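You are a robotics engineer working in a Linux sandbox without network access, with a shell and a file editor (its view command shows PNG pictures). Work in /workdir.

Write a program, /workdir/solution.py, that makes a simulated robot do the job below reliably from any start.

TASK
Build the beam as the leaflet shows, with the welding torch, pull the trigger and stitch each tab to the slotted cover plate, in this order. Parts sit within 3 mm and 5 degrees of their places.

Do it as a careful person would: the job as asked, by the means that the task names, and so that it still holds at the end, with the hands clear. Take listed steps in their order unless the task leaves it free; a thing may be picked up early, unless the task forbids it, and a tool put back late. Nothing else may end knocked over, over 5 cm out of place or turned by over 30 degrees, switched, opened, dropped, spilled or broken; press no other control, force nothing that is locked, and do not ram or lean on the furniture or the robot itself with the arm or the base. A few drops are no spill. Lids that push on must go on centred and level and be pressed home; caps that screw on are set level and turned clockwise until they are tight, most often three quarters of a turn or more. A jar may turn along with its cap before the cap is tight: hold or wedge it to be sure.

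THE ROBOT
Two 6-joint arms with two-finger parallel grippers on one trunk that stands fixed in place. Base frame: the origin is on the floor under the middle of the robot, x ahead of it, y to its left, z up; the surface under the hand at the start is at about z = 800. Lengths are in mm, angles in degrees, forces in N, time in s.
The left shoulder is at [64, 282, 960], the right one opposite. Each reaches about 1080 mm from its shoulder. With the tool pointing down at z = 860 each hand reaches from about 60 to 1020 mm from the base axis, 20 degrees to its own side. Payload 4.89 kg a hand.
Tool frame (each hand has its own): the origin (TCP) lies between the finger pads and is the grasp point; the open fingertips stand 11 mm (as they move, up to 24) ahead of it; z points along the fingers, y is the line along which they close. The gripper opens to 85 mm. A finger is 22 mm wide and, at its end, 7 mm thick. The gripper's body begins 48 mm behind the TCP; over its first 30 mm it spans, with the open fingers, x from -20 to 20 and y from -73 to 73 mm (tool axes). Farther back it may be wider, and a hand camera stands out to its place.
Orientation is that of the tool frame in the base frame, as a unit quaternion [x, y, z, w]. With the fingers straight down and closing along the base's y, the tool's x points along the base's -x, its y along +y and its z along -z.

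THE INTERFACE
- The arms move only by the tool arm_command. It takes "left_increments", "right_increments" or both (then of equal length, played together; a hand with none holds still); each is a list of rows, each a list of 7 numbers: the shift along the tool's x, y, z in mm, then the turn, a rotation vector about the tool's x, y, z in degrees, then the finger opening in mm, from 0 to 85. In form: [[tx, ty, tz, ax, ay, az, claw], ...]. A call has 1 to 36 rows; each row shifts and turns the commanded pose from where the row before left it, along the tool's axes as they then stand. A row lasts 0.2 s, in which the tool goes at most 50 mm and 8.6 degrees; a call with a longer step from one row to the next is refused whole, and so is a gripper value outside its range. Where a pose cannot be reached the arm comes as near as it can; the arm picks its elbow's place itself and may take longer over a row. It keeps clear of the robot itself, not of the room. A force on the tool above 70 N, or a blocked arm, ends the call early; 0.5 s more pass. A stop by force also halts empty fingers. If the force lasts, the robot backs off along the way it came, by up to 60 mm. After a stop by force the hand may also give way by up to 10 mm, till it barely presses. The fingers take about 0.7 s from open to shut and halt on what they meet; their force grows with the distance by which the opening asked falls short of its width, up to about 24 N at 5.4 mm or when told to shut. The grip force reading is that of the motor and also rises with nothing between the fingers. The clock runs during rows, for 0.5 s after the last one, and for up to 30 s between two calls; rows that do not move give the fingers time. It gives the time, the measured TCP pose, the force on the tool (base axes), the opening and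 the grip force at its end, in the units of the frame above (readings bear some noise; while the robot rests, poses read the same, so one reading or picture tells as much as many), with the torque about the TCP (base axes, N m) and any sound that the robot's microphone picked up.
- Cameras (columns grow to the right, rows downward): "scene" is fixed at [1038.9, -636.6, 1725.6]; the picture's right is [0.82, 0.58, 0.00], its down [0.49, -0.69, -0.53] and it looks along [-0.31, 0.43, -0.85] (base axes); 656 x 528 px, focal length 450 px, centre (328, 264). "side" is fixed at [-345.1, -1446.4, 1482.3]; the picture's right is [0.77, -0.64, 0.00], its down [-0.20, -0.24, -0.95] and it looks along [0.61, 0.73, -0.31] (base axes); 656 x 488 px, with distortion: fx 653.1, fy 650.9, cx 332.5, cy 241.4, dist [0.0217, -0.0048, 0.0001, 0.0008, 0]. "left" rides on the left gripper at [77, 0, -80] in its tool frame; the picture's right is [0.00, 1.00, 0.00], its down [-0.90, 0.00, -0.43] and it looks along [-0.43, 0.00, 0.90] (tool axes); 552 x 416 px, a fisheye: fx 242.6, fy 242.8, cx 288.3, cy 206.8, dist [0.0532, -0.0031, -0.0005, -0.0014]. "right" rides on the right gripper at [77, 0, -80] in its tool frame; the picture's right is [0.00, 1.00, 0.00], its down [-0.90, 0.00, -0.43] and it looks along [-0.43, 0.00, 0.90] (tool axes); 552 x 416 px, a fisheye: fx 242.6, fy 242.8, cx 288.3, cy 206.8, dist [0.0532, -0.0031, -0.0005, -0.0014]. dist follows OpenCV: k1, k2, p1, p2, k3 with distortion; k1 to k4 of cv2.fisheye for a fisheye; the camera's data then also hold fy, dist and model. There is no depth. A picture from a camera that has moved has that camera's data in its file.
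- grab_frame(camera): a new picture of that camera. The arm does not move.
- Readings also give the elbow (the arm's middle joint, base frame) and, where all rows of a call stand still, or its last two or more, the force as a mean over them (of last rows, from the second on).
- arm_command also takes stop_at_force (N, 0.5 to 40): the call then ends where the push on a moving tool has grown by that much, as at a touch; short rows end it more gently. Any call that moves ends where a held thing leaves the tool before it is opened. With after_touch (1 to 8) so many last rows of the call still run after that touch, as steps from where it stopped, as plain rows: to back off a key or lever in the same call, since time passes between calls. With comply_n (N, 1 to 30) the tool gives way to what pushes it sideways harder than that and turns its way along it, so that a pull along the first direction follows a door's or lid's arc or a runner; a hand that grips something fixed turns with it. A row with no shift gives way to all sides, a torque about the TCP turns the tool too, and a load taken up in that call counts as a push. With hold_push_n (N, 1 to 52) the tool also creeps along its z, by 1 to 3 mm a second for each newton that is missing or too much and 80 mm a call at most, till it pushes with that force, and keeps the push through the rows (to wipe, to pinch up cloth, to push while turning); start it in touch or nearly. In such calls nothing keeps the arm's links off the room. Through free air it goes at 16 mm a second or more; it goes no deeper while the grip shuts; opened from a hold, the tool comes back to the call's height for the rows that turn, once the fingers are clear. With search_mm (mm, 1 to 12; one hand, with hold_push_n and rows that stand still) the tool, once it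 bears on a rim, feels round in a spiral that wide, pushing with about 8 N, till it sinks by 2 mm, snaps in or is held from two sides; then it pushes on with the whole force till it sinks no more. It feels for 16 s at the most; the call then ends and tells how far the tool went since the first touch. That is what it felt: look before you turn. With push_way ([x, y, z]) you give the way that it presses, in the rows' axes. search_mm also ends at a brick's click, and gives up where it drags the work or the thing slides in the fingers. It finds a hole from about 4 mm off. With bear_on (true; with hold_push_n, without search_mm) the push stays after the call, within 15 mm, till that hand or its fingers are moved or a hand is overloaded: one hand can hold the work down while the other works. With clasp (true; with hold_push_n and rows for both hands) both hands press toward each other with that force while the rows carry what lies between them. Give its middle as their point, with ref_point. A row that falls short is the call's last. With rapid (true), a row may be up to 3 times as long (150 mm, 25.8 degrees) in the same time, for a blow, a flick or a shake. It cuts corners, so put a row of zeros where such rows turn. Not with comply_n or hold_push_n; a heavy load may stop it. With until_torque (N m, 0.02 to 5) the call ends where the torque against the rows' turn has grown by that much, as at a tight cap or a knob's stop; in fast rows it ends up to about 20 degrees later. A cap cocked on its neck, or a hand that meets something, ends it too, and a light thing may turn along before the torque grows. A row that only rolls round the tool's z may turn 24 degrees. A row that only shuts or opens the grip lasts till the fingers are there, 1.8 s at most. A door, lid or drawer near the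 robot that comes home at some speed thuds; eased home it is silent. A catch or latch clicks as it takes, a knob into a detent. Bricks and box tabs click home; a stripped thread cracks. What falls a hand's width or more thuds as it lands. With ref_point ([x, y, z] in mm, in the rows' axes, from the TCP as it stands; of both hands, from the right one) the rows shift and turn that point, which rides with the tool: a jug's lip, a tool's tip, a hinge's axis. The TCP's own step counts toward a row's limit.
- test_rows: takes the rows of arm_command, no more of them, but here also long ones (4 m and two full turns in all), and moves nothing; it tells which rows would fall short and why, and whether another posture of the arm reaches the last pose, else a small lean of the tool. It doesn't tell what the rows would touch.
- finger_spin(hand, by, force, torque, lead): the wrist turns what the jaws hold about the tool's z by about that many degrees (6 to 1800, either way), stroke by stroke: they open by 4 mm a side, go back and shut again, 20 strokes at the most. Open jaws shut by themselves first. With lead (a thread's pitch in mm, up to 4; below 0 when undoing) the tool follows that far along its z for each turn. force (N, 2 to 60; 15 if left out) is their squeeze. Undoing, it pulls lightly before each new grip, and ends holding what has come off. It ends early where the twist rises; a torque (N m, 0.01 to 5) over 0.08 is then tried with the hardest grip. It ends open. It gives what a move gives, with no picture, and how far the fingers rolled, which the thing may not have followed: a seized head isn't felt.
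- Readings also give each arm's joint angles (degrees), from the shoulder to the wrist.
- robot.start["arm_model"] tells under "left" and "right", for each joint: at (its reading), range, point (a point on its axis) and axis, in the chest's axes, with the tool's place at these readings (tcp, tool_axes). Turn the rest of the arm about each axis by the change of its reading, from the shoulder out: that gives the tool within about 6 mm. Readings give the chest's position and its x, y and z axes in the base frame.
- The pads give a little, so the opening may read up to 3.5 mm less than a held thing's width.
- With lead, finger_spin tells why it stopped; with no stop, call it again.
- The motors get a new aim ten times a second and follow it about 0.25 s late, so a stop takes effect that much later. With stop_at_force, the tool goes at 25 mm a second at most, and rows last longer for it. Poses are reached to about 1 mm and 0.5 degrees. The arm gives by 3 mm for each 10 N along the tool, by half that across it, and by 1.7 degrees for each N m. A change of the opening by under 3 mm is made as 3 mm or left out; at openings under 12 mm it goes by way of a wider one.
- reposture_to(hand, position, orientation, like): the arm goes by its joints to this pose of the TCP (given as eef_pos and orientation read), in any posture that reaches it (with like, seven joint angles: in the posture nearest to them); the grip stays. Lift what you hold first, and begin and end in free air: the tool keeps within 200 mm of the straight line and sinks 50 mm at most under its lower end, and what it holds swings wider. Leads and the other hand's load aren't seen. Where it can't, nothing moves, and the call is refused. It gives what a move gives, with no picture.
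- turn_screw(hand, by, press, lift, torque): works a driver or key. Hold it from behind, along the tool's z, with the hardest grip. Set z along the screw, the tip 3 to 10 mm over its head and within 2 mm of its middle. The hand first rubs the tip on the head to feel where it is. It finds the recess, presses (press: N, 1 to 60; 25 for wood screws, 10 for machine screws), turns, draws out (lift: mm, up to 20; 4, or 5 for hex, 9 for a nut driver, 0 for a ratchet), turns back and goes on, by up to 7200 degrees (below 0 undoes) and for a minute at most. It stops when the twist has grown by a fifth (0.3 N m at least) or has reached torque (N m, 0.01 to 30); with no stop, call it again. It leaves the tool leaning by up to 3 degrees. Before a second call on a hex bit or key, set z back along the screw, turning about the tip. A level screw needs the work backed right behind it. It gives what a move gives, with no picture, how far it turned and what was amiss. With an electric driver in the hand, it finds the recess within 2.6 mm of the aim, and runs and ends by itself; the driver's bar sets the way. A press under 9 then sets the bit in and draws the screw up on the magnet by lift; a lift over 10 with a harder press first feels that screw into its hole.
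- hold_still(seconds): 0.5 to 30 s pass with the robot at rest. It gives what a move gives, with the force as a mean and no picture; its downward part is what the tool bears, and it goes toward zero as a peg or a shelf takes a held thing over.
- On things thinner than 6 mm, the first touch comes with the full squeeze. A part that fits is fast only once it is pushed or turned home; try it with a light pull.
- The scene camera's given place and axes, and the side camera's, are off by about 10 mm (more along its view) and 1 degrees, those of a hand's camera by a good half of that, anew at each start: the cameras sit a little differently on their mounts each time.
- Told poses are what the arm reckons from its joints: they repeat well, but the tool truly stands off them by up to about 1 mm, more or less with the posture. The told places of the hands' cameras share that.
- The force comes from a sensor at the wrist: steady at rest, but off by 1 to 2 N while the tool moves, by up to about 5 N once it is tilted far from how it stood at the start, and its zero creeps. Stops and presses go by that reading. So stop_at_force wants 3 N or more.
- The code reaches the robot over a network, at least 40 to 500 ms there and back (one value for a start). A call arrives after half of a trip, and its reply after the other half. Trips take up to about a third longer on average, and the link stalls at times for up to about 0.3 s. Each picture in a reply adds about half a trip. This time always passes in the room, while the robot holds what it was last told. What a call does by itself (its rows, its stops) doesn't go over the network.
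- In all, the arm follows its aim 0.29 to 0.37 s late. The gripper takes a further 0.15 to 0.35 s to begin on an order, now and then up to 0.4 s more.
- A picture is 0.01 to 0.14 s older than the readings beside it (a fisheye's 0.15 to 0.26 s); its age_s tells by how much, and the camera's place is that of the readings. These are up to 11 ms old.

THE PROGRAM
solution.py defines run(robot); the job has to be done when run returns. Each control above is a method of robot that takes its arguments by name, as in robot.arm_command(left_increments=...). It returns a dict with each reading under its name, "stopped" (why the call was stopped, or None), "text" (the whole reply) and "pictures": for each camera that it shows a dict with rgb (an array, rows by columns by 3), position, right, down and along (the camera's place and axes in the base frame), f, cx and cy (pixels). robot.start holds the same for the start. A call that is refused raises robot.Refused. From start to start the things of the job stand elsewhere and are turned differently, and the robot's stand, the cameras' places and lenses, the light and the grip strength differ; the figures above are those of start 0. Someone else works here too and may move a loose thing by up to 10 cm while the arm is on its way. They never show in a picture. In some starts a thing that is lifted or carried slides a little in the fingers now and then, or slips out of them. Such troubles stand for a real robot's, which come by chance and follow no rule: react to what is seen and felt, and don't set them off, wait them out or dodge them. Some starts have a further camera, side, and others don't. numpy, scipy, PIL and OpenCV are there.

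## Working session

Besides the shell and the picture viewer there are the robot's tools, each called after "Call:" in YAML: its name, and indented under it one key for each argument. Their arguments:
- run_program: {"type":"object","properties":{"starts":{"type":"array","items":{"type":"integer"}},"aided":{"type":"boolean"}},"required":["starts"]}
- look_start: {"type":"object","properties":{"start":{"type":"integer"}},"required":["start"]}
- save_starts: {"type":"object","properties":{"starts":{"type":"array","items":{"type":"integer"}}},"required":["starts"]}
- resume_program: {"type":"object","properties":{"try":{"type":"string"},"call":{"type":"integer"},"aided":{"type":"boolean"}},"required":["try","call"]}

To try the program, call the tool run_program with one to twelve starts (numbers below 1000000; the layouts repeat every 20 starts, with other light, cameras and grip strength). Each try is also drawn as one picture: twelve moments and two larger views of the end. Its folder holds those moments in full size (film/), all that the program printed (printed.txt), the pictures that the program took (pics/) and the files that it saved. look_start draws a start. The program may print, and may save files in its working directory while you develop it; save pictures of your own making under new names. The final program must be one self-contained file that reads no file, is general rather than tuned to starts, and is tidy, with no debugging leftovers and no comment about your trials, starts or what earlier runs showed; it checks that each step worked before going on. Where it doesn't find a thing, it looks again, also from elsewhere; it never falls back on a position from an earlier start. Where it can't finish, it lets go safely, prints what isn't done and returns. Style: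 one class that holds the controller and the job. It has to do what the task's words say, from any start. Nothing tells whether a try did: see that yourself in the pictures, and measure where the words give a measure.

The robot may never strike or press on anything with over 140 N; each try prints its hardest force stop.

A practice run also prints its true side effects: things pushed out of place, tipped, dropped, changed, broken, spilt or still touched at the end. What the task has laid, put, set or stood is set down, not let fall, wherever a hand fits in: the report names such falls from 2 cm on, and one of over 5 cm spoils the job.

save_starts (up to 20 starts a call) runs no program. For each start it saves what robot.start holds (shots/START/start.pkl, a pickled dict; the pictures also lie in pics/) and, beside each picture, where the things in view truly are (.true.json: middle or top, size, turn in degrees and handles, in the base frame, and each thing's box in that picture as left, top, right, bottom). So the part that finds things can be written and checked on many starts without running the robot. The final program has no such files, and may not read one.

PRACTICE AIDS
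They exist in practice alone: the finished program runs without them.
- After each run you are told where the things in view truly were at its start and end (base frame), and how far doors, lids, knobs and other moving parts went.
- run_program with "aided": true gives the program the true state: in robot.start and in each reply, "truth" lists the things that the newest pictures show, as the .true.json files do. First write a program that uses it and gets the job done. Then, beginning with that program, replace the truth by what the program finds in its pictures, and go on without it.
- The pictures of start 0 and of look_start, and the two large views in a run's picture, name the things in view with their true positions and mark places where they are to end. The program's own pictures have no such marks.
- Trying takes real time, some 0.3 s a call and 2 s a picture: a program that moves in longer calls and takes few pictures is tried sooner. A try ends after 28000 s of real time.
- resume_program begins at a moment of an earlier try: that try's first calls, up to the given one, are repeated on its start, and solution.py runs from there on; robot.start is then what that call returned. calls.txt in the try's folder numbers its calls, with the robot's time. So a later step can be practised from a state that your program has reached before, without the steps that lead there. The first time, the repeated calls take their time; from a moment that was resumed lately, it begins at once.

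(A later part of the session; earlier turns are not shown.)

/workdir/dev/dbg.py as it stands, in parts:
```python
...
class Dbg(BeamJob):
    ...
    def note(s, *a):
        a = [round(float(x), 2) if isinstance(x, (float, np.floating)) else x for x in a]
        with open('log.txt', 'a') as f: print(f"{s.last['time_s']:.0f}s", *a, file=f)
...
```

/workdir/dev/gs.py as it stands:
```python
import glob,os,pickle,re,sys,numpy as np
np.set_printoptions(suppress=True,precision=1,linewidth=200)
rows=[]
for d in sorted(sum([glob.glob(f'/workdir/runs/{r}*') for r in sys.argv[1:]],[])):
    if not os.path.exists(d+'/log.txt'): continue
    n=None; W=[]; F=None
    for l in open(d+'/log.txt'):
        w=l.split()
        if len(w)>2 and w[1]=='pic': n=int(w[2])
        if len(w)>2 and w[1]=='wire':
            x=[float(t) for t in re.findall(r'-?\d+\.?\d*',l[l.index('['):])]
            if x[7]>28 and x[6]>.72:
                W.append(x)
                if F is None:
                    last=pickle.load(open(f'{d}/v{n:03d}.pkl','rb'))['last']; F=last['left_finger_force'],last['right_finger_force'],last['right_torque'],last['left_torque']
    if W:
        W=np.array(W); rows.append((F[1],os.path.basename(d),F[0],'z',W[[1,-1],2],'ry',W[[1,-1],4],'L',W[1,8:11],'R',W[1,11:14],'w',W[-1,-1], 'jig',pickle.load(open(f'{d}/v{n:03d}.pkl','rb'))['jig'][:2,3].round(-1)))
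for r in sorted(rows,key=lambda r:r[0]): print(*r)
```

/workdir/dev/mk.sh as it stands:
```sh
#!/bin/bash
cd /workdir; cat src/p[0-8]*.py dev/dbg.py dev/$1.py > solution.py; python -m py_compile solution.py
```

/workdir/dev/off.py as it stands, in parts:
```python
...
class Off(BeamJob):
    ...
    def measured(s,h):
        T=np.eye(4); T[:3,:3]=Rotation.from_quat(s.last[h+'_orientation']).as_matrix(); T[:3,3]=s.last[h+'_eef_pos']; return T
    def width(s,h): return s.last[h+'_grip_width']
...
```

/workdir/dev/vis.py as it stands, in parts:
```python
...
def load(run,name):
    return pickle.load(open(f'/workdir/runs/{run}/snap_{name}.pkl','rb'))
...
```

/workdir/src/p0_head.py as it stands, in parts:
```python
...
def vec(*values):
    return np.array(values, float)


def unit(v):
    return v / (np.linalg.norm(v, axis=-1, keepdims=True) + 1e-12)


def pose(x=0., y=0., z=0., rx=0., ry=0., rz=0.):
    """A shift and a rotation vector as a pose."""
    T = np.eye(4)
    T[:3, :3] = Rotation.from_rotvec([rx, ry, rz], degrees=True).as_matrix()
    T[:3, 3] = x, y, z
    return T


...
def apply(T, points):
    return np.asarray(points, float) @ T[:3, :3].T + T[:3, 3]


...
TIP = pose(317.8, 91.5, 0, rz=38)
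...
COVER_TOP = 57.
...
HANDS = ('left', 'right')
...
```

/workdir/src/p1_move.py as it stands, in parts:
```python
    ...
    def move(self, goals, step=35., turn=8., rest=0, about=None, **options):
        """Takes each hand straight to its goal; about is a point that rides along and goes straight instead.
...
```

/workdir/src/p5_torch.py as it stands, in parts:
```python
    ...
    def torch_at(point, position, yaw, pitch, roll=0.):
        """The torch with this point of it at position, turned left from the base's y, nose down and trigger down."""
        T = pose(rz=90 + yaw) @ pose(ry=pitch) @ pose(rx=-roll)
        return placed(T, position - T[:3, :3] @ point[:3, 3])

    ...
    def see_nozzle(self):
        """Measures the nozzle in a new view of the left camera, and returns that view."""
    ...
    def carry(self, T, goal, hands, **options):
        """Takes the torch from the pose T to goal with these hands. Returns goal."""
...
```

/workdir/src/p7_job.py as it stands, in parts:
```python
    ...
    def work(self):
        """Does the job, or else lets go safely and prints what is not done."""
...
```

Call:
resume_program:
  try: "084_start99"
  call: 187

```text
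start 99: the program ran to its end; ended at 1353 s after 381 calls; force stops 0; side effects: none; picture: runs/087_start99/film.png
truly, at the start (base frame, mm): long notched rail middle [615.0, 297.0, 829.0], turned 0.0 degrees; long notched rail middle [615.0, 257.0, 829.0], turned 0.0 degrees; short cross rib middle [534.0, 187.0, 831.0], turned -90.0 degrees; short cross rib middle [588.0, 187.0, 831.0], turned -90.0 degrees; short cross rib middle [642.0, 187.0, 831.0], turned -90.0 degrees; short cross rib middle [696.0, 187.0, 831.0], turned -90.0 degrees; slotted cover plate middle [615.0, 91.0, 827.0], turned 0.0 degrees; welding torch middle [745.0, -241.0, 814.0], turned -144.0 degrees; welding magnet middle [555.0, 376.0, 808.0], turned 10.0 degrees; beam parts board middle [615.0, 185.0, 812.0], turned -90.0 degrees; beam jig middle [585.0, -85.0, 813.0], turned -90.0 degrees; steel test coupon middle [550.0, -285.0, 803.0], turned -86.0 degrees; gas test button middle [733.0, 562.0, 985.0], slid to -0.0 (shut 0.0, open 4.0); magnetic earth clamp middle [545.0, 515.0, 831.0], turned -90.0 degrees; gas nozzle middle [720.0, -67.0, 813.0], turned -144.0 degrees; steel test coupon middle [696.0, -307.0, 803.0], turned -82.0 degrees
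truly, at the end (base frame, mm): long notched rail middle [565.0, -85.0, 832.0], turned -90.0 degrees; long notched rail middle [605.0, -86.0, 832.0], turned -90.0 degrees; short cross rib middle [585.0, -160.0, 834.0], turned -1.0 degrees; short cross rib middle [586.0, -111.0, 834.0], turned 0.0 degrees; short cross rib middle [585.0, -60.0, 834.0], turned 0.0 degrees; short cross rib middle [586.0, -10.0, 834.0], turned 0.0 degrees; slotted cover plate middle [616.0, 90.0, 827.0], turned 0.0 degrees; welding torch middle [743.0, -242.0, 814.0], turned -144.0 degrees; beam jig middle [585.0, -85.0, 813.0], turned -90.0 degrees; gas nozzle middle [718.0, -68.0, 813.0], turned -144.0 degrees; beam parts board middle [615.0, 185.0, 812.0], turned -90.0 degrees; steel test coupon middle [550.0, -285.0, 803.0], turned -86.0 degrees; wire brush middle [545.0, -550.0, 820.0], turned 93.0 degrees; steel test coupon middle [696.0, -307.0, 803.0], turned -82.0 degrees; leaflet middle [865.0, 160.0, 933.0], turned -90.0 degrees; torch trigger middle [759.0, -318.0, 815.0], slid to -0.0 (shut 0.0, open 4.0)
truly, parts that move: gas test button slides from 0 (shut) to 4 (open) mm: -0 at the start, -0 to -0 on the way, -0 at the end; torch trigger slides from 0 (shut) to 4 (open) mm: -0 at the start, -0 to 4 on the way, -0 at the end; current dial turns from 0 (shut) to 200 (open) degrees: 100 at the start, 100 to 100 on the way, 100 at the end; trigger mode dial turns from 0 (shut) to 70 (open) degrees: 0 at the start, 0 to 0 on the way, 0 at the end
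Stitching was broken off: the beam was not found.
Stitching was broken off: the beam was not found.
Stitching was broken off: the beam was not found.
Stitching was broken off: the beam was not found.
Stitching was broken off: the beam was not found.
Stopped because the torch could not be worked; tabs still to be stitched: 4; the torch may not be back in its place.
```

```bash
cd /workdir && awk 'NR>186 && NR<270' runs/084_start99/calls.txt | awk '{printf "%s:%s:%s  ", $1,$2,substr($4,1,4)}'; echo; ls runs/084_start99/pics | sed -n 40,80p | tr '\n' ' '
```

```text
187:331.6:arm_  188:335.2:arm_  189:335.5:grab  190:338.2:arm_  191:338.4:grab  192:340.7:arm_  193:342.1:arm_  194:343.5:arm_  195:344.9:arm_  196:347.0:arm_  197:349.4:arm_  198:350.8:arm_  199:352.2:arm_  200:352.4:grab  201:354.5:arm_  202:357.7:arm_  203:360.1:arm_  204:360.3:grab  205:376.8:arm_  206:376.9:grab  207:378.7:arm_  208:380.1:arm_  209:381.5:arm_  210:382.9:arm_  211:384.3:arm_  212:386.5:arm_  213:389.2:arm_  214:391.2:arm_  215:394.2:arm_  216:398.3:arm_  217:398.5:grab  218:407.3:arm_  219:408.9:arm_  220:409.1:grab  221:419.5:arm_  222:419.7:grab  223:433.7:arm_  224:436.5:arm_  225:439.1:arm_  226:442.4:arm_  227:442.6:grab  228:444.6:grab  229:450.4:arm_  230:452.8:arm_  231:453.0:grab  232:453.4:grab  233:458.9:arm_  234:460.3:arm_  235:461.7:arm_  236:463.1:arm_  237:465.9:arm_  238:467.3:arm_  239:470.7:arm_  240:470.9:grab  241:474.9:arm_  242:475.1:grab  243:479.1:arm_  244:479.3:grab  245:482.4:arm_  246:482.7:grab  247:483.1:grab  248:486.0:arm_  249:486.2:grab  250:488.7:arm_  251:488.9:grab  252:496.6:arm_  253:500.3:hold  254:502.9:arm_  255:503.1:grab  256:506.2:arm_  257:506.4:grab  258:508.8:arm_  259:509.0:grab  260:513.1:arm_  261:514.8:arm_  262:517.4:arm_  263:519.2:arm_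  264:522.5:arm_  265:525.3:arm_  266:528.7:arm_  267:531.7:arm_  268:531.9:grab  269:544.1:arm_  
057_left.png 060_left.json 060_left.png 071_left.json 071_left.png 073_left.json 073_left.png 088_left.json 088_left.png 090_left.json 090_left.png 101_left.json 101_left.png 103_left.json 103_left.png 116_left.json 116_left.png 119_left.json 119_left.png 129_left.json 129_left.png 132_left.json 132_left.png 144_left.json 144_left.png 146_left.json 146_left.png 157_left.json 157_left.png 159_left.json 159_left.png 171_left.json 171_left.png 174_left.json 174_left.png 184_left.json 184_left.png 186_left.json 186_left.png 198_left.json 198_left.png 
```

Call:
resume_program:
  try: "084_start99"
  call: 202

```text
start 99: the program ran to its end; ended at 1264 s after 390 calls; force stops 0; side effects: none; picture: runs/088_start99/film.png
truly, at the start (base frame, mm): long notched rail middle [615.0, 297.0, 829.0], turned 0.0 degrees; long notched rail middle [615.0, 257.0, 829.0], turned 0.0 degrees; short cross rib middle [534.0, 187.0, 831.0], turned -90.0 degrees; short cross rib middle [588.0, 187.0, 831.0], turned -90.0 degrees; short cross rib middle [642.0, 187.0, 831.0], turned -90.0 degrees; short cross rib middle [696.0, 187.0, 831.0], turned -90.0 degrees; slotted cover plate middle [615.0, 91.0, 827.0], turned 0.0 degrees; welding torch middle [745.0, -241.0, 814.0], turned -144.0 degrees; welding magnet middle [555.0, 376.0, 808.0], turned 10.0 degrees; beam parts board middle [615.0, 185.0, 812.0], turned -90.0 degrees; beam jig middle [585.0, -85.0, 813.0], turned -90.0 degrees; steel test coupon middle [550.0, -285.0, 803.0], turned -86.0 degrees; gas test button middle [733.0, 562.0, 985.0], slid to -0.0 (shut 0.0, open 4.0); magnetic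 earth clamp middle [545.0, 515.0, 831.0], turned -90.0 degrees; gas nozzle middle [720.0, -67.0, 813.0], turned -144.0 degrees; steel test coupon middle [696.0, -307.0, 803.0], turned -82.0 degrees
truly, at the end (base frame, mm): long notched rail middle [565.0, -85.0, 832.0], turned -90.0 degrees; long notched rail middle [605.0, -86.0, 832.0], turned -90.0 degrees; short cross rib middle [585.0, -160.0, 834.0], turned -1.0 degrees; short cross rib middle [585.0, -111.0, 834.0], turned 0.0 degrees; short cross rib middle [585.0, -60.0, 834.0], turned 0.0 degrees; short cross rib middle [585.0, -11.0, 834.0], turned 0.0 degrees; slotted cover plate middle [585.0, -85.0, 854.0], turned -90.0 degrees; welding torch middle [743.0, -241.0, 814.0], turned -144.0 degrees; beam jig middle [585.0, -85.0, 813.0], turned -90.0 degrees; gas nozzle middle [717.0, -67.0, 813.0], turned -144.0 degrees; beam parts board middle [615.0, 185.0, 812.0], turned -90.0 degrees; steel test coupon middle [550.0, -285.0, 803.0], turned -86.0 degrees; wire brush middle [545.0, -550.0, 820.0], turned 93.0 degrees; steel test coupon middle [709.0, -305.0, 803.0], turned -84.0 degrees; leaflet middle [868.0, 162.0, 933.0], turned -89.0 degrees; torch trigger middle [760.0, -317.0, 815.0], slid to -0.0 (shut 0.0, open 4.0)
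truly, parts that move: gas test button slides from 0 (shut) to 4 (open) mm: -0 at the start, -0 to -0 on the way, -0 at the end; torch trigger slides from 0 (shut) to 4 (open) mm: -0 at the start, -0 to 4 on the way, -0 at the end; trigger mode dial turns from 0 (shut) to 70 (open) degrees: 0 at the start, 0 to 0 on the way, 0 at the end; current dial turns from 0 (shut) to 200 (open) degrees: 100 at the start, 100 to 100 on the way, 100 at the end
Stitching was broken off: the torch slipped out of a hand.
The torch is set down: the torch slipped out of the left hand.
Stitching was broken off: the torch slipped out of a hand.
The torch is set down: the nozzle is not where the hands should have it.
Stitching was broken off: a tab does not come into sight.
Stitching was broken off: the torch slipped out of a hand.
The torch is set down: the torch slipped out of the left hand.
Stitching was broken off: the nozzle is not where the hands should have it.
Stopped because the torch could not be worked; tabs still to be stitched: 4; the torch may not be back in its place.
```

```bash
cd /workdir && grep -E ' wire | tip | work |MOVE|SHORT|regrip|in sight' runs/088_start99/log.txt | head -70 | cut -c1-220
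```

```text
394s pic 3 right work weld hand_over
394s    ypr [10.6  -7.04 -0.56] H [ 720.83 -254.36  912.27] tip [572.89  38.72 952.1 ]
404s    ypr [10.46 -5.44  1.31] H [ 720.66 -254.26  913.63] tip [573.24  40.44 941.71]
410s    ypr [10.45 -5.99  2.69] H [ 720.57 -253.82  913.35] tip [573.27  40.86 942.21]
430s wire [ 0.73 -0.65 -0.45  0.06  0.12 -2.7 ] 0.98 elev -13.83 [-0.1, -2.5, -0.4] [0.0, 0.0, 0.2] -0.59 17.2 85.0
430s pic 7 right stitch_tabs regrip watch_hanging
430s    ypr [  8.01 -16.34  -3.21] H [ 703.45 -249.02  865.48] tip [570.67  38.81 959.78]
436s wire [ 0.65 -0.67 -0.66  1.59 -0.12 -2.74] 0.96 elev -14.04 [-0.1, -2.6, -0.6] [0.2, 0.0, 0.3] -0.6 17.2 85.0
436s pic 9 right stitch_tabs regrip watch_hanging
436s    ypr [  8.07 -15.45  -4.2 ] H [ 703.82 -249.73  868.5 ] tip [570.7   38.96 959.61]
448s MOVE None ['heard: click'] ['stitch_tabs', 'regrip', 'grip', 'go']
448s regrip 41.0 14.5 [-0.1, 0.8, -0.1]
453s wire [ 0.24 -0.68 -1.43  2.93 -0.59  0.64] 0.9 elev 0.88 [0.8, -2.6, -1.7] [-1.2, 3.1, -7.4] -0.43 16.0 40.2
457s wire [ 0.23 -0.73 -0.9   2.93 -1.15  0.59] 0.9 elev 15.65 [-2.7, -0.7, 3.9] [2.9, 0.3, -13.5] -0.42 16.0 38.6
461s wire [ 0.16 -0.76 -0.52  2.93 -2.25  0.9 ] 0.93 elev 29.72 [-6.0, 2.2, 5.1] [6.9, -2.3, -15.2] -0.48 16.0 39.4
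464s wire [ -0.1   -0.76   0.88   3.05 -14.32   0.27] 0.94 elev 32.96 [-8.7, 4.5, 5.9] [10.2, -5.7, -15.9] -0.35 16.0 40.6
464s wire [ -0.1   -0.75   0.87   3.05 -14.43   0.27] 0.93 elev 32.86 [-8.7, 4.5, 5.9] [10.2, -5.7, -15.9] -0.35 16.0 40.6
464s work [ 0.36  0.23 -0.02] 0.76
464s tip [ 86.41  17.46 119.32]
468s wire [ -0.04  -0.7    0.74   3.05 -14.79   0.3 ] 0.95 elev 32.54 [-8.3, 4.0, 6.2] [10.2, -4.8, -15.3] -0.29 16.0 40.6
468s work [ 0.25 -0.08  0.06] 0.93
468s tip [72.33 38.1  75.55]
468s in sight 0.86
470s wire [ -0.04  -0.66   0.8    3.05 -14.76   0.28] 0.94 elev 32.67 [-8.7, 6.0, 5.4] [10.3, -6.8, -14.8] -0.32 16.0 40.6
470s work [-0.31 -0.03 -0.02] 0.94
470s tip [72.61 42.56 74.4 ]
470s in sight 0.87
472s wire [ -0.05  -0.68   0.85   3.05 -14.66   0.27] 0.94 elev 32.71 [-8.8, 5.6, 5.9] [11.2, -6.3, -15.2] -0.36 16.0 40.6
472s work [ 0.01 -0.17 -0.01] 0.94
472s tip [73.31 49.13 74.66]
472s in sight 1.0
475s wire [ -0.06  -0.77   0.98   3.04 -14.38   0.4 ] 0.95 elev 32.92 [-8.2, 4.9, 5.7] [8.6, -6.3, -15.1] -0.37 16.0 40.6
475s work [-0.08 -0.    0.01] 0.92
475s tip [75.05 12.84 66.86]
478s MOVE stopped in row 6 (right hand): the held thing left the tool; the commanded pose is now the measured one ['heard: click'] ['stitch_tabs', 'stitch', 'hover', 'carry']
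494s MOVE stopped in row 4 (left hand): the held thing left the tool; the commanded pose is now the measured one ['heard: thud'] ['weld', 'stitch_tabs', 'swing_back', 'carry']
561s pic 24 right work weld hand_over
561s    ypr [10.23 -8.12 -0.82] H [ 721.83 -256.72  909.75] tip [575.97  36.48 955.94]
569s    ypr [ 9.87 -5.62 -0.09] H [ 721.61 -256.99  911.69] tip [577.26  38.9  942.97]
575s    ypr [ 9.87 -5.47 -0.88] H [ 721.58 -256.83  911.69] tip [577.24  39.02 943.42]
595s wire [ 0.3  -0.62  1.84  0.05 -0.05 -2.52] 0.93 elev -14.16 [-0.5, -2.1, -1.6] [-0.3, 0.2, 0.7] -0.59 17.2 85.0
595s pic 28 right stitch_tabs regrip watch_hanging
595s    ypr [  8.16 -16.75  -3.19] H [ 703.59 -248.92  866.28] tip [570.19  37.9  962.76]
603s wire [ 0.35 -0.62  2.2   1.53  0.4  -2.62] 0.91 elev -13.7 [-0.5, -2.5, -1.4] [0.3, 0.4, 0.7] -0.62 17.2 85.0
603s pic 30 right stitch_tabs regrip watch_hanging
603s    ypr [  8.27 -15.02  -7.48] H [ 703.94 -249.99  870.01] tip [570.47  37.66 963.87]
614s MOVE None ['heard: click'] ['stitch_tabs', 'regrip', 'grip', 'go']
614s regrip 40.6 15.4 [0.2, 0.2, -0.2]
620s wire [ 0.06 -0.67  0.97  5.92  1.    0.49] 0.9 elev 2.36 [-0.6, -1.2, -0.1] [-0.4, 1.3, -7.8] -0.49 16.0 39.8
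624s wire [ 0.08 -0.67  1.34  5.93  0.43  0.59] 0.97 elev 17.09 [-2.6, -1.6, 3.8] [2.9, 1.3, -13.3] -0.44 15.6 38.6
628s wire [-0.06 -0.77  1.92  5.95 -6.63  1.29] 0.98 elev 25.65 [-5.4, 1.1, 5.7] [6.4, -1.4, -15.2] -0.39 15.6 39.8
632s wire [ -0.99  -1.13   8.01   6.04 -13.47   0.24] 0.58 elev 33.43 [-5.8, 3.5, 6.8] [5.7, -5.3, -15.6] -0.42 16.8 38.2
632s wire [ -4.4    1.26   3.76   0.17 -16.21  -2.04] 0.62 elev 30.33 [-5.8, 3.5, 6.8] [5.7, -5.3, -15.6] -0.42 16.8 38.2
632s wire [-5.75 -1.25 21.05  5.89 -1.68  0.05] 0.53 elev 44.69 [-5.8, 3.5, 6.8] [5.7, -5.3, -15.6] -0.42 16.8 38.2
641s MOVE stopped in row 1 (right hand): the held thing left the tool; the commanded pose is now the measured one ['heard: click'] ['weld', 'stitch_tabs', 'swing_back', 'carry']
644s wire [-1.81 -1.7  13.83  6.12 -2.61 -1.95] 0.19 elev 42.89 [-1.4, -1.8, -4.4] [-0.1, -1.1, 1.3] -0.31 16.0 84.6
644s wire [ 5.1  -0.62  1.61 -0.17 21.54  7.62] 0.23 elev 68.82 [-1.4, -1.8, -4.4] [-0.1, -1.1, 1.3] -0.31 16.0 84.6
644s wire [-13.61  -5.33  39.21   6.57 -17.78  -6.09] 0.22 elev 27.19 [-1.4, -1.8, -4.4] [-0.1, -1.1, 1.3] -0.31 16.0 84.6
663s MOVE stopped in row 12 (left hand): the held thing left the tool; the commanded pose is now the measured one [] ['weld', 'let_go', 'set_down', 'go']
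728s pic 41 right work weld hand_over
728s    ypr [10.27 -5.84  2.75] H [ 720.46 -254.87  907.66] tip [574.08  40.36 935.6 ]
737s    ypr [10.02 -5.31  4.68] H [ 720.27 -254.8   907.9 ] tip [575.28  41.62 929.85]
744s    ypr [10.01 -5.38  3.87] H [ 720.18 -254.27  907.83] tip [575.17  42.01 931.47]
762s wire [ 0.59 -0.65 -0.73  0.04 -0.79 -2.76] 0.96 elev -14.28 [-0.1, -2.7, -5.0] [-0.4, 0.6, 0.2] -0.59 17.2 85.0
762s pic 45 right stitch_tabs regrip watch_hanging
762s    ypr [  8.16 -16.54  -2.88] H [ 702.93 -248.41  864.68] tip [569.41  38.88 959.58]
770s wire [ 0.58 -0.66 -0.82  1.65 -0.8  -2.82] 0.96 elev -14.26 [-0.2, -2.5, -5.2] [-0.1, 0.2, 0.2] -0.58 17.2 85.0
770s pic 47 right stitch_tabs regrip watch_hanging
770s    ypr [  8.28 -14.73  -6.99] H [ 703.38 -249.7   868.85] tip [569.66  38.57 960.41]
782s MOVE None ['heard: click'] ['stitch_tabs', 'regrip', 'grip', 'go']
```

View /workdir/runs/088_start99/film.png

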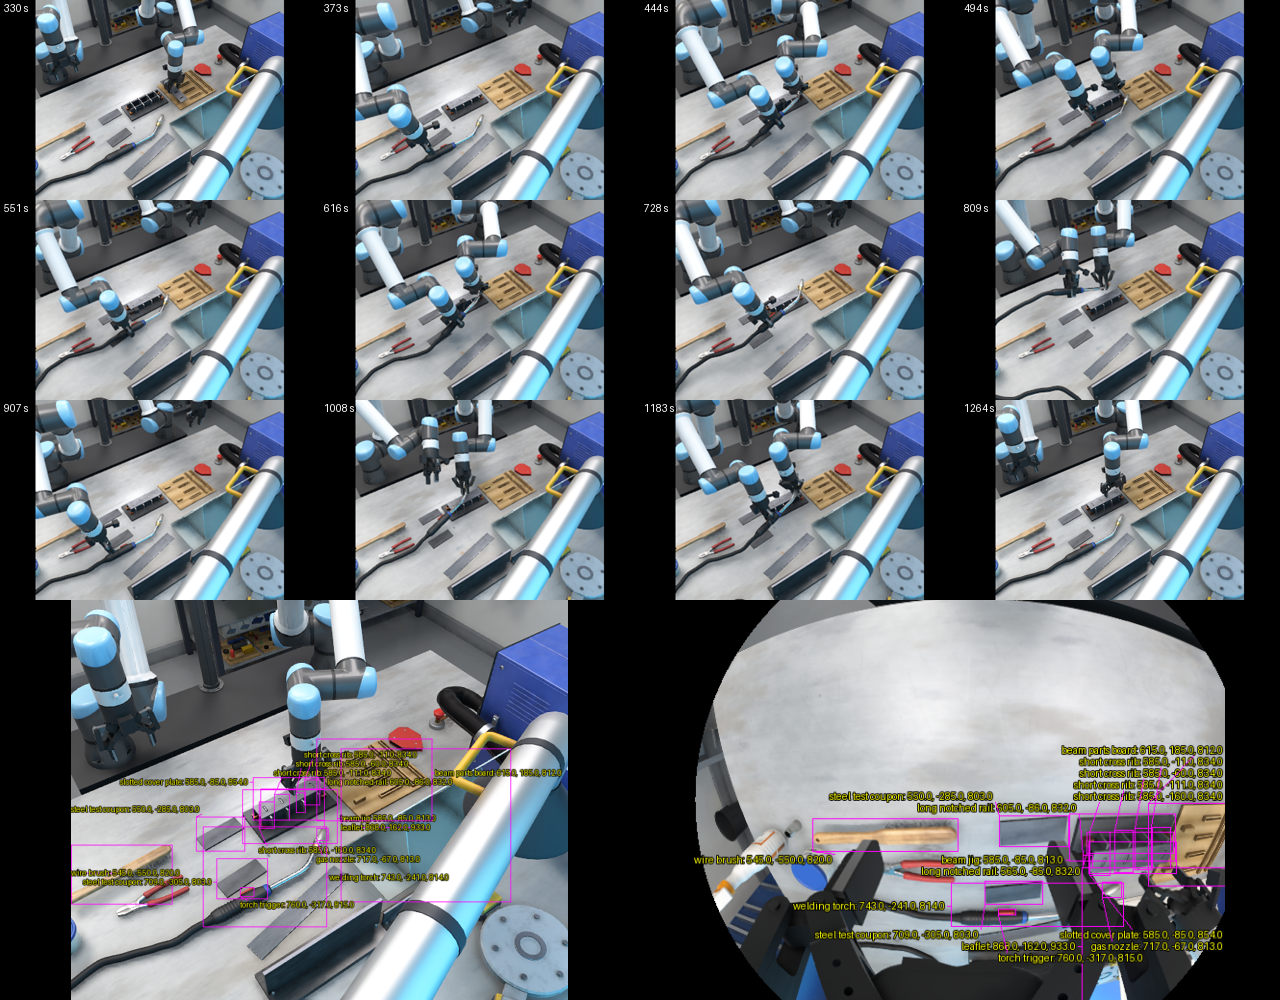

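```bash
cd /workdir/dev && cat off.py | head -40; cat > wr.py <<'E'
from off import *
import sys,re
np.set_printoptions(suppress=True,precision=2,linewidth=220)
for name in sys.argv[1:]:
    d='/workdir/runs/'+name; n=None; k=0; print(name)
    for l in open(d+'/log.txt'):
        w=l.split()
        if len(w)>2 and w[1]=='pic': n=int(w[2])
        if len(w)>2 and w[1]=='wire':
            x=[float(t) for t in re.findall(r'-?\d+\.?\d*',l[l.index('['):])]
            if x[6]<.72: continue
            L=pickle.load(open(f'{d}/v{n:03d}.pkl','rb'))['last']
            def M(h):
                T=np.eye(4);T[:3,:3]=Rotation.from_quat(L[h+'_orientation']).as_matrix();T[:3,3]=L[h+'_eef_pos'];return T
            A,B=M('left'),M('right')
            pl=apply(A,(0,0,5)); pr=apply(B,(0,0,-23)); u=unit(pl-pr)
            o=[]
            for h,T,p in (('left',A,pl),('right',B,pr)):
                F=vec(*L[h+'_force']); Q=vec(*L[h+'_torque'])+np.cross((T[:3,3]-p)/1000,F)
                o+=[h[0],'F',(F@T[:3,:3]).round(1),'Q',Q@T[:3,:3],'Qu',round(Q@u,2)]
            print(w[0],'ry',x[4],'z',x[2],*o,x[-1],L['left_finger_force'],L['right_finger_force'])
            k+=1
            if k>13: break
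E
python wr.py 088_start99 086_start99
```

```text
import sys, glob, pickle, itertools, time
sys.path.insert(0,'/workdir/dev')
from PIL import Image
from vis import grid, load
_src=''.join(open(f).read() for f in sorted(glob.glob('/workdir/src/p*.py')))
exec(_src)
np.set_printoptions(suppress=True,precision=2,linewidth=200)
class Off(BeamJob):
    def __init__(s):
        s.mount={h:np.eye(4) for h in HANDS}; s.mount[None]=np.eye(4)
    def measured(s,h):
        T=np.eye(4); T[:3,:3]=Rotation.from_quat(s.last[h+'_orientation']).as_matrix(); T[:3,3]=s.last[h+'_eef_pos']; return T
    def width(s,h): return s.last[h+'_grip_width']
    def old(s,run,name,hand):
        d=load(run,name); s.last=d['last']; v=s.view_of(d['pic'],hand); v.raw=d['pic']['rgb']; v.truth=d['reply'].get('truth'); return v
    def draw(s,v,things,T,scale=2,screens=(),crop=None,gam=.75,im=None,col=None):
        if im is None: im=cv2.resize((255*np.clip(v.rgb*.85,0,1)**gam).astype(np.uint8),None,fx=scale,fy=scale,interpolation=cv2.INTER_CUBIC)
        p,w=s.outline(v,things,T,screens)
        if len(p):
            q,n=s.across(v,p,w,T); o,g=s.nearest_edges(v,q,n,2)
            for a,oo,gg in zip(q,o,g):
                cv2.circle(im,tuple(np.round((a+.5)*scale-.5).astype(int)),1,col or ((0,255,0) if abs(oo)<1 and gg>.037 else (255,0,0)),-1)
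        if crop=='auto':
            lo=np.maximum(q.min(0)-15,0)*scale; hi=(q.max(0)+15)*scale; im=im[int(lo[1]):int(hi[1]),int(lo[0]):int(hi[0])]
        elif crop: im=im[crop[1]*scale:crop[3]*scale,crop[0]*scale:crop[2]*scale]
        return im
def gridof(*axes): return list(itertools.product(*axes))
I4=np.eye(4)
def V(run,n,j=None):
    d=pickle.load(open(glob.glob(f'/workdir/runs/{run}*')[0]+f'/v{n:03d}.pkl','rb'))
    j=j or Off()
    j.last=d['last']; j.mount=dict(d['mount']); j.jig=d['jig']; j.board=d['board']
    j.parts=parts()
    for p,st in zip(j.parts,d['states']): p.state=st
    for k,x in d.get('more',{}).items(): setattr(j,k,x)
    j.note=lambda *a: print(*a)
    v=j.view_of(d['pic'],d['hand']); v.raw=d['pic']['rgb']; v.by=d['by']
    return j,v
class _R:
    def __init__(s): s.start=pickle.load(open('/workdir/shots/0/start.pkl','rb'))
088_start99
430s ry 0.12 z -0.45 l F [-1.5 -2.  -0.6] Q [-0.1   0.06  0.62] Qu 0.12 r F [ 0.1 -0.  -0.2] Q [ 0.   -0.03 -0.03] Qu -0.0 85.0 19.8 0.0
436s ry -0.12 z -0.66 l F [-1.6 -2.1 -0.4] Q [-0.1   0.05  0.64] Qu 0.04 r F [ 0.1  0.2 -0.3] Q [ 0.01 -0.02 -0.01] Qu 0.02 85.0 20.0 0.1
453s ry -0.59 z -1.43 l F [-2.6 -1.6  1. ] Q [-0.12  0.14  0.46] Qu 0.03 r F [ 2.4 -2.3  7.4] Q [0.06 0.11 0.07] Qu 0.04 40.2 19.3 15.9
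457s ry -1.15 z -0.9 l F [ 0.7 -1.4 -4.5] Q [-0.07 -0.08  0.42] Qu -0.05 r F [ 1.1 -2.5 13.5] Q [0.18 0.25 0.02] Qu 0.15 38.6 19.8 16.8
461s ry -2.25 z -0.52 l F [ 3.  -1.3 -7.5] Q [-0.05 -0.19  0.51] Qu -0.08 r F [ 2.  -2.5 16.6] Q [0.26 0.31 0.02] Qu 0.22 39.4 19.8 17.5
464s ry -14.32 z 0.88 l F [  3.4  -1.2 -10.9] Q [-0.1  -0.03  0.53] Qu -0.04 r F [ 3.  -3.7 19.2] Q [0.11 0.29 0.05] Qu 0.07 40.6 19.8 19.4
464s ry -14.43 z 0.87 l F [  3.4  -1.2 -10.9] Q [-0.1  -0.03  0.53] Qu -0.04 r F [ 3.  -3.7 19.2] Q [0.11 0.29 0.05] Qu 0.07 40.6 19.8 19.4
468s ry -14.79 z 0.74 l F [  2.7  -1.2 -10.7] Q [-0.1   0.03  0.47] Qu -0.03 r F [ 3.5 -3.2 18.4] Q [ 0.1   0.32 -0.06] Qu 0.07 40.6 19.7 19.5
470s ry -14.76 z 0.8 l F [  4.6  -0.2 -10.9] Q [-0.08 -0.04  0.48] Qu -0.04 r F [ 1.6 -3.2 18.9] Q [ 0.07  0.28 -0.1 ] Qu 0.04 40.6 19.2 19.6
472s ry -14.66 z 0.85 l F [  4.1  -0.5 -11.2] Q [ 0.01 -0.02  0.47] Qu 0.04 r F [ 2.3 -2.6 19.6] Q [ 0.08  0.3  -0.06] Qu 0.04 40.6 19.2 20.1
475s ry -14.38 z 0.98 l F [  3.5  -0.6 -10.5] Q [-0.09 -0.11  0.53] Qu -0.07 r F [ 1.9 -4.5 17.8] Q [ 0.08  0.34 -0.08] Qu 0.04 40.6 19.8 19.8
595s ry -0.05 z 1.84 l F [-1.5 -2.1  0.7] Q [-0.14 -0.    0.6 ] Qu 0.06 r F [ 0.6 -0.2 -0.5] Q [-0.03 -0.08 -0.01] Qu -0.03 85.0 20.2 0.0
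603s ry 0.4 z 2.2 l F [-1.6 -2.4  0.4] Q [-0.2   0.01  0.61] Qu -0.07 r F [ 0.5  0.3 -0.6] Q [ 0.03 -0.07 -0.01] Qu 0.04 85.0 19.9 0.1
620s ry 1.0 z 0.97 l F [-0.4 -1.3 -0.3] Q [-0.1  -0.03  0.49] Qu -0.03 r F [ 0.4 -1.8  7.7] Q [0.06 0.07 0.06] Qu 0.05 39.8 19.9 17.3
086_start99
647s ry -0.38 z 0.33 l F [-1.3 -2.  -0.4] Q [-0.14  0.04  0.62] Qu 0.07 r F [ 0.7 -0.3 -0.5] Q [-0.05 -0.09 -0.02] Qu -0.04 84.6 19.8 0.0
656s ry -0.62 z 0.1 l F [-1.2 -2.2 -0.5] Q [-0.17  0.04  0.63] Qu -0.03 r F [0.2 0.1 0.3] Q [-0.01 -0.04 -0.02] Qu -0.0 84.6 19.8 0.1
675s ry -0.18 z -0.95 l F [-0.8 -0.8 -1.3] Q [-0.07  0.06  0.4 ] Qu 0.02 r F [ 0.5 -1.6  9.4] Q [0.01 0.11 0.08] Qu -0.01 39.8 20.0 16.5
679s ry -0.69 z -0.33 l F [ 1.4 -1.6 -5.7] Q [-0.18  0.08  0.51] Qu -0.05 r F [ 2.3 -0.4 15.3] Q [ 0.13  0.03 -0.13] Qu 0.13 38.6 19.6 19.3
683s ry -1.34 z -0.11 l F [ 3.8 -2.3 -8.6] Q [-0.17 -0.03  0.43] Qu -0.11 r F [ 3.1  1.1 18.5] Q [ 0.2   0.15 -0.1 ] Qu 0.18 39.4 19.9 19.1
686s ry -1.98 z 0.27 l F [  4.7  -3.2 -10.3] Q [-0.26  0.08  0.43] Qu -0.14 r F [ 5.4  1.2 20.3] Q [ 0.17  0.35 -0.04] Qu 0.13 39.4 19.9 19.2
686s ry -1.96 z 0.3 l F [  4.7  -3.2 -10.3] Q [-0.26  0.08  0.43] Qu -0.14 r F [ 5.4  1.2 20.3] Q [ 0.17  0.35 -0.04] Qu 0.13 39.4 19.9 19.2
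691s ry -1.66 z 0.61 l F [  5.8  -4.5 -11.2] Q [-0.29  0.1   0.48] Qu -0.15 r F [ 6.   4.  20.6] Q [ 0.14  0.28 -0.14] Qu 0.11 39.4 19.5 19.3
693s ry -1.79 z 0.47 l F [  5.   -4.4 -10.5] Q [-0.35  0.13  0.49] Qu -0.18 r F [ 5.9  2.6 19.9] Q [ 0.13  0.24 -0.1 ] Qu 0.11 39.4 19.8 19.5
708s ry -7.28 z 2.82 l F [  6.3  -2.8 -10.7] Q [-0.26  0.19  0.42] Qu -0.09 r F [ 4.5  3.5 20.9] Q [-0.01  0.23 -0.07] Qu -0.03 39.8 20.2 20.0
730s ry -1.86 z -18.35 l F [-4.1 -3.9  2.9] Q [-0.06 -0.16  0.47] Qu 0.1 r F [ 0.4 -0.   0.2] Q [-0.01 -0.05 -0.02] Qu -0.01 85.0 19.5 0.0
750s ry 2.88 z -14.35 l F [-3.7 -3.1  3.1] Q [-0.01 -0.14  0.52] Qu 0.04 r F [ 0.9 -0.5 -0.1] Q [-0.05 -0.13 -0.04] Qu -0.05 85.0 19.5 0.1
898s ry -0.35 z 0.37 l F [-2.6 -2.2  1.1] Q [-0.09  0.1   0.63] Qu 0.15 r F [ 0.4 -0.5  0.5] Q [-0.05 -0.05 -0.01] Qu -0.05 85.0 19.8 0.1
904s ry -0.31 z 0.44 l F [-2.8 -2.3  1.2] Q [-0.1   0.09  0.63] Qu 0.05 r F [ 0.1 -0.1  0.3] Q [-0.01 -0.03 -0.03] Qu -0.01 85.0 20.4 0.0
```

```bash
cd /workdir && python dev/gs.py 069 071 074 075 | cut -c1-200; ls runs | grep -E 'start(19|39|59|79)$'
```

```text
14.4 075_start80 29.8 z [0.9 2. ] ry [-4.2 -6.9] L [-6.6  7.6  5.6] R [ 11.   -5.4 -17.9] w 40.8 jig [ 630. -190.]
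15.1 075_start85 36.7 z [ 2.4 12.9] ry [ -6.9 -10.2] L [-9.6  7.6  2. ] R [ 10.6  -8.9 -18.5] w 40.3 jig [ 680. -190.]
16.0 075_start95 42.0 z [1.3 2.7] ry [-0.7 -1.5] L [-9.9  5.5  3.5] R [ 11.3  -5.6 -14.2] w 43.2 jig [ 730. -140.]
16.4 069_start50 28.4 z [1.2 2.1] ry [-4.  -4.8] L [-9.9  3.4  2.7] R [ 12.2  -8.3 -19.9] w 40.8 jig [590. -90.]
16.4 074_start77 32.8 z [ 5.7 10.7] ry [ -5.5 -11.1] L [-9.9  8.   3.8] R [ 11.6  -5.7 -14.8] w 40.4 jig [590. -40.]
16.4 074_start80 29.8 z [0.7 0. ] ry [-3.9 -4.2] L [-7.1  8.   5. ] R [ 11.7  -6.3 -16.8] w 41.3 jig [ 630. -190.]
16.5 071_start58 23.3 z [-0.1  6.9] ry [-5.1 -8.8] L [-8.8  6.7  2.1] R [ 11.   -9.1 -16.3] w 38.9 jig [ 580. -140.]
16.7 069_start46 33.9 z [0.2 0.6] ry [ 0.1 -1.7] L [-8.2  2.5  7.6] R [  9.5  -2.9 -18. ] w 41.3 jig [580. -40.]
16.8 074_start79 32.9 z [0.4 6.3] ry [-1.2 -4.8] L [-8.   4.2  5.5] R [ 10.6  -4.7 -19.4] w 42.0 jig [590. -90.]
16.9 074_start71 32.0 z [1.  1.6] ry [-1.  -1.3] L [-9.3  5.   5.2] R [  9.6  -1.8 -18.4] w 41.7 jig [630. -80.]
17.0 074_start78 39.0 z [1.8 2.4] ry [-5.5 -6.4] L [-9.4  4.5  6. ] R [ 12.8  -3.9 -17.7] w 41.0 jig [ 590. -140.]
17.3 069_start49 30.9 z [1.1 1.3] ry [-5.5 -7.2] L [-9.5  3.7  6.6] R [ 11.7  -6.6 -16.9] w 40.7 jig [640. -90.]
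17.5 074_start81 33.5 z [1.2 2.2] ry [-5.3 -5.2] L [-10.2  12.6   3.1] R [ 13.2 -11.2 -16.7] w 40.9 jig [590. -90.]
17.6 075_start84 34.0 z [-1.7  0.3] ry [1.8 2.5] L [-6.9  2.7  5.4] R [  7.6  -3.1 -18. ] w 42.8 jig [690. -40.]
18.1 071_start55 29.3 z [-1.1  7. ] ry [-4.9 -7.9] L [-8.1  8.2  4. ] R [ 10.4  -5.3 -15.3] w 40.8 jig [ 730. -130.]
18.2 074_start75 33.5 z [0.2 2. ] ry [1.2 0.1] L [-5.   7.4  4.4] R [  6.7  -6.5 -18. ] w 42.8 jig [ 740. -140.]
18.6 074_start72 21.9 z [-4.7 -2. ] ry [-4.9 -8.5] L [-7.2  4.5  7.7] R [  5.7  -4.  -19.8] w 39.6 jig [690.  10.]
18.8 074_start73 37.4 z [1.4 2.7] ry [ 0.2 -0.8] L [-7.7  4.7  4.1] R [ 10.1  -4.7 -16.3] w 43.2 jig [590. -80.]
18.8 074_start76 37.0 z [1.4 3.7] ry [-1.9  0.2] L [-8.7  3.6  3.9] R [ 12.3  -7.9 -19.7] w 42.4 jig [630. -30.]
19.4 069_start52 39.9 z [-0.9 -0.3] ry [-3.2 -4. ] L [-7.7  7.5  4.8] R [ 12.4  -5.3 -17.1] w 41.6 jig [680.  10.]
19.4 071_start60 37.7 z [2.6 2.4] ry [ 1.5 -1.5] L [-8.   5.6  4.2] R [  7.6  -2.3 -18.5] w 43.1 jig [ 630. -190.]
19.8 071_start54 22.0 z [0.2 2.2] ry [-3.4 -5.1] L [-7.6  5.   6.6] R [ 10.1  -4.3 -17.3] w 38.8 jig [ 640. -130.]
20.1 071_start53 38.1 z [-0.3  1.4] ry [-4.6 -6. ] L [-10.1   9.9   4.5] R [ 12.9  -6.2 -15.3] w 41.3 jig [590. -90.]
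20.9 069_start45 39.4 z [1.9 2.9] ry [-4.7 -5.3] L [-6.  11.3  1.9] R [ 14.4 -10.5 -14.5] w 41.2 jig [ 680. -180.]
21.4 069_start47 39.4 z [1.5 2.1] ry [-6.3 -7.7] L [-10.3   2.6   4.8] R [ 11.2   0.1 -19. ] w 40.8 jig [ 640. -140.]
21.5 071_start56 24.9 z [0.1 3.2] ry [-3.4 -8.5] L [-8.6  6.4  4.7] R [ 10.7  -1.5 -17.7] w 39.6 jig [640. -40.]
21.7 071_start57 39.8 z [1.6 2.3] ry [ 0.1 -1. ] L [-5.3  3.2  6. ] R [  9.1  -4.  -20.9] w 43.5 jig [590. -40.]
22.1 075_start92 39.4 z [1.6 3.5] ry [0.6 0.8] L [-5.7  7.8  2.2] R [ 10.5  -8.7 -14.9] w 42.8 jig [680.  20.]
22.2 071_start59 40.6 z [0.3 1.7] ry [1.  0.5] L [-8.1  4.2  5.1] R [ 12.9  -4.6 -19.4] w 43.2 jig [590. -90.]
23.7 069_start48 41.8 z [0.  2.1] ry [-4.2 -5.5] L [-8.8  5.9  3.7] R [ 10.7  -9.5 -17. ] w 41.6 jig [ 590. -140.]
23.7 069_start51 41.7 z [0.2 1.4] ry [-4.9 -5.1] L [-8.6  3.3  4.9] R [ 11.2  -3.4 -19.4] w 42.0 jig [630. -90.]
24.3 074_start82 29.2 z [1.8 3. ] ry [-3.6 -2.8] L [-10.1   5.6   2.9] R [ 12.8  -5.5 -16.4] w 39.3 jig [ 590. -140.]
27.9 074_start74 29.7 z [-0.1  1.2] ry [-6.2 -6.5] L [-6.   6.4  5.2] R [  4.4  -6.8 -15.1] w 39.5 jig [ 640. -130.]
071_start59
074_start79
```

```bash
cd /workdir && grep -n -m3 'take_torch\|weld' runs/071_start59/log.txt; grep -n ' pic ' runs/071_start59/log.txt | grep -B2 -m1 'take_torch'; awk '{printf "%s:%s:%s  ", $1,$2,substr($4,1,4)}' runs/071_start59/calls.txt | fold -w 4000 | tr ' ' '\n' | grep -v '^$' | sed -n 180,215p | tr '\n' ' '
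```

```text
122:400s pic 43 right take_torch find look_from
132:417s pic 44 right weld take_torch look_from
134:439s pic 45 right work weld hand_over
115:376s pic 41 left fit_part insert line_up
119:391s pic 42 left seated look_beside look_from
122:400s pic 43 right take_torch find look_from
180:333.8:arm_ 181:334.1:grab 182:336.0:arm_ 183:337.5:arm_ 184:339.0:arm_ 185:340.5:arm_ 186:344.4:arm_ 187:346.9:arm_ 188:348.6:arm_ 189:350.1:arm_ 190:350.4:grab 191:352.7:arm_ 192:353.0:grab 193:354.8:arm_ 194:356.3:arm_ 195:357.9:arm_ 196:359.4:arm_ 197:360.9:arm_ 198:363.4:arm_ 199:366.0:arm_ 200:367.5:arm_ 201:369.5:arm_ 202:373.2:arm_ 203:373.5:grab 204:376.4:arm_ 205:376.6:grab 206:379.0:arm_ 207:380.5:arm_ 208:382.0:arm_ 209:383.5:arm_ 210:385.6:arm_ 211:388.1:arm_ 212:389.6:arm_ 213:391.1:arm_ 214:391.4:grab 215:393.7:arm_ 
```

```bash
cd /workdir && sed -n 214,220p runs/071_start59/calls.txt; cat > dev/scan.py <<'E'
class Scan(Dbg):
    def stitch(s, x):
        if x != 75: return
        T = s.aim['left'] @ s.in_left; T0 = T
        for p in POSES:
            goal = s.torch_at(TIP, apply(s.jig, vec(0, 0, COVER_TOP + 38)), *p)
            T = s.carry(T, goal, HANDS, rest=3)
            s.last = s.robot.hold_still(seconds=1)
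            s.rec.append((p, dict(s.aim), {k: v for k, v in s.last.items() if k != 'pictures'}))
            s.note('POSE', p); s.see_nozzle()
        s.carry(T, T0, HANDS); s.open_tabs = []
POSES = [(-8,38,29), (4,38,29), (16,38,29), (28,38,29), (28,30,38), (16,30,38), (4,30,38), (-8,30,38), (-20,30,38), (-20,38,29), (-20,44,20), (-8,44,20), (4,44,20), (16,44,20), (16,25,45), (28,25,45), (4,25,45), (-8,38,29)]
def run(robot):
    j = Scan(robot); cal = pickle.load(open('/workdir/runs/071_start59/v043.pkl', 'rb')); j.rec = []
    j.mount, j.jig, j.board = cal['mount'], cal['jig'], cal['board']
    for p in j.parts: p.state = 'placed'
    j.build = lambda: None
    j.work(); pickle.dump(j.rec, open('rec.pkl', 'wb'))
    out = []
    j.move({h: pose(z=80) @ j.rec[0][1][h] for h in HANDS})
    for p, aims, last in j.rec:
        j.move(aims, rest=3); j.last = robot.hold_still(seconds=1)
        out.append((p, last, {k: v for k, v in j.last.items() if k != 'pictures'}))
    pickle.dump(out, open('out.pkl', 'wb'))
E
dev/mk.sh scan
```

```text
214 391.4 s grab_frame
215 393.7 s arm_command
216 397.1 s arm_command
217 399.6 s arm_command
218 399.9 s grab_frame
219 416.9 s arm_command
220 417.2 s grab_frame
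```

Call:
resume_program:
  try: "071_start59"
  call: 216

```text
start 59: the program ran to its end; ended at 756 s after 172 calls; force stops 0; side effects: none; picture: runs/089_start59/film.png
truly, at the start (base frame, mm): long notched rail middle [615.0, 297.0, 829.0], turned 0.0 degrees; long notched rail middle [615.0, 257.0, 829.0], turned 0.0 degrees; short cross rib middle [534.0, 187.0, 831.0], turned -90.0 degrees; short cross rib middle [588.0, 187.0, 831.0], turned -90.0 degrees; short cross rib middle [642.0, 187.0, 831.0], turned -90.0 degrees; short cross rib middle [696.0, 187.0, 831.0], turned -90.0 degrees; slotted cover plate middle [615.0, 91.0, 827.0], turned 0.0 degrees; welding torch middle [745.0, -241.0, 814.0], turned -144.0 degrees; beam jig middle [585.0, -85.0, 813.0], turned -90.0 degrees; steel test coupon middle [550.0, -285.0, 803.0], turned -86.0 degrees; gas nozzle middle [720.0, -67.0, 813.0], turned -144.0 degrees; steel test coupon middle [696.0, -307.0, 803.0], turned -82.0 degrees; welding magnet middle [555.0, 376.0, 808.0], turned 10.0 degrees; torch trigger middle [761.0, -318.0, 815.0], slid to -0.0 (shut 0.0, open 4.0); gas test button middle [733.0, 562.0, 985.0], slid to -0.0 (shut 0.0, open 4.0); beam parts board middle [615.0, 185.0, 812.0], turned -90.0 degrees
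truly, at the end (base frame, mm): long notched rail middle [565.0, -86.0, 832.0], turned -90.0 degrees; long notched rail middle [605.0, -86.0, 832.0], turned -90.0 degrees; short cross rib middle [585.0, -161.0, 834.0], turned 1.0 degrees; short cross rib middle [585.0, -111.0, 834.0], turned 0.0 degrees; short cross rib middle [585.0, -61.0, 834.0], turned 0.0 degrees; short cross rib middle [585.0, -11.0, 834.0], turned 0.0 degrees; slotted cover plate middle [585.0, -85.0, 854.0], turned -90.0 degrees; welding torch middle [744.0, -242.0, 814.0], turned -144.0 degrees; beam jig middle [585.0, -85.0, 813.0], turned -90.0 degrees; gas nozzle middle [718.0, -68.0, 813.0], turned -144.0 degrees; steel test coupon middle [550.0, -285.0, 803.0], turned -86.0 degrees; steel test coupon middle [696.0, -307.0, 803.0], turned -82.0 degrees; torch trigger middle [760.0, -318.0, 815.0], slid to -0.0 (shut 0.0, open 4.0); flat steel plate middle [868.0, -234.0, 803.0], turned -77.0 degrees; pliers middle [632.0, -512.0, 808.0], turned -82.0 degrees; wire brush middle [545.0, -550.0, 820.0], turned 93.0 degrees
truly, parts that move: torch trigger slides from 0 (shut) to 4 (open) mm: -0 at the start, -0 to 4.1 on the way, -0 at the end; gas test button slides from 0 (shut) to 4 (open) mm: -0 at the start, -0 to -0 on the way, -0 at the end; current dial turns from 0 (shut) to 200 (open) degrees: 100 at the start, 100 to 100 on the way, 100 at the end
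The beam is built, each tab is stitched and the torch is back in its place.
```

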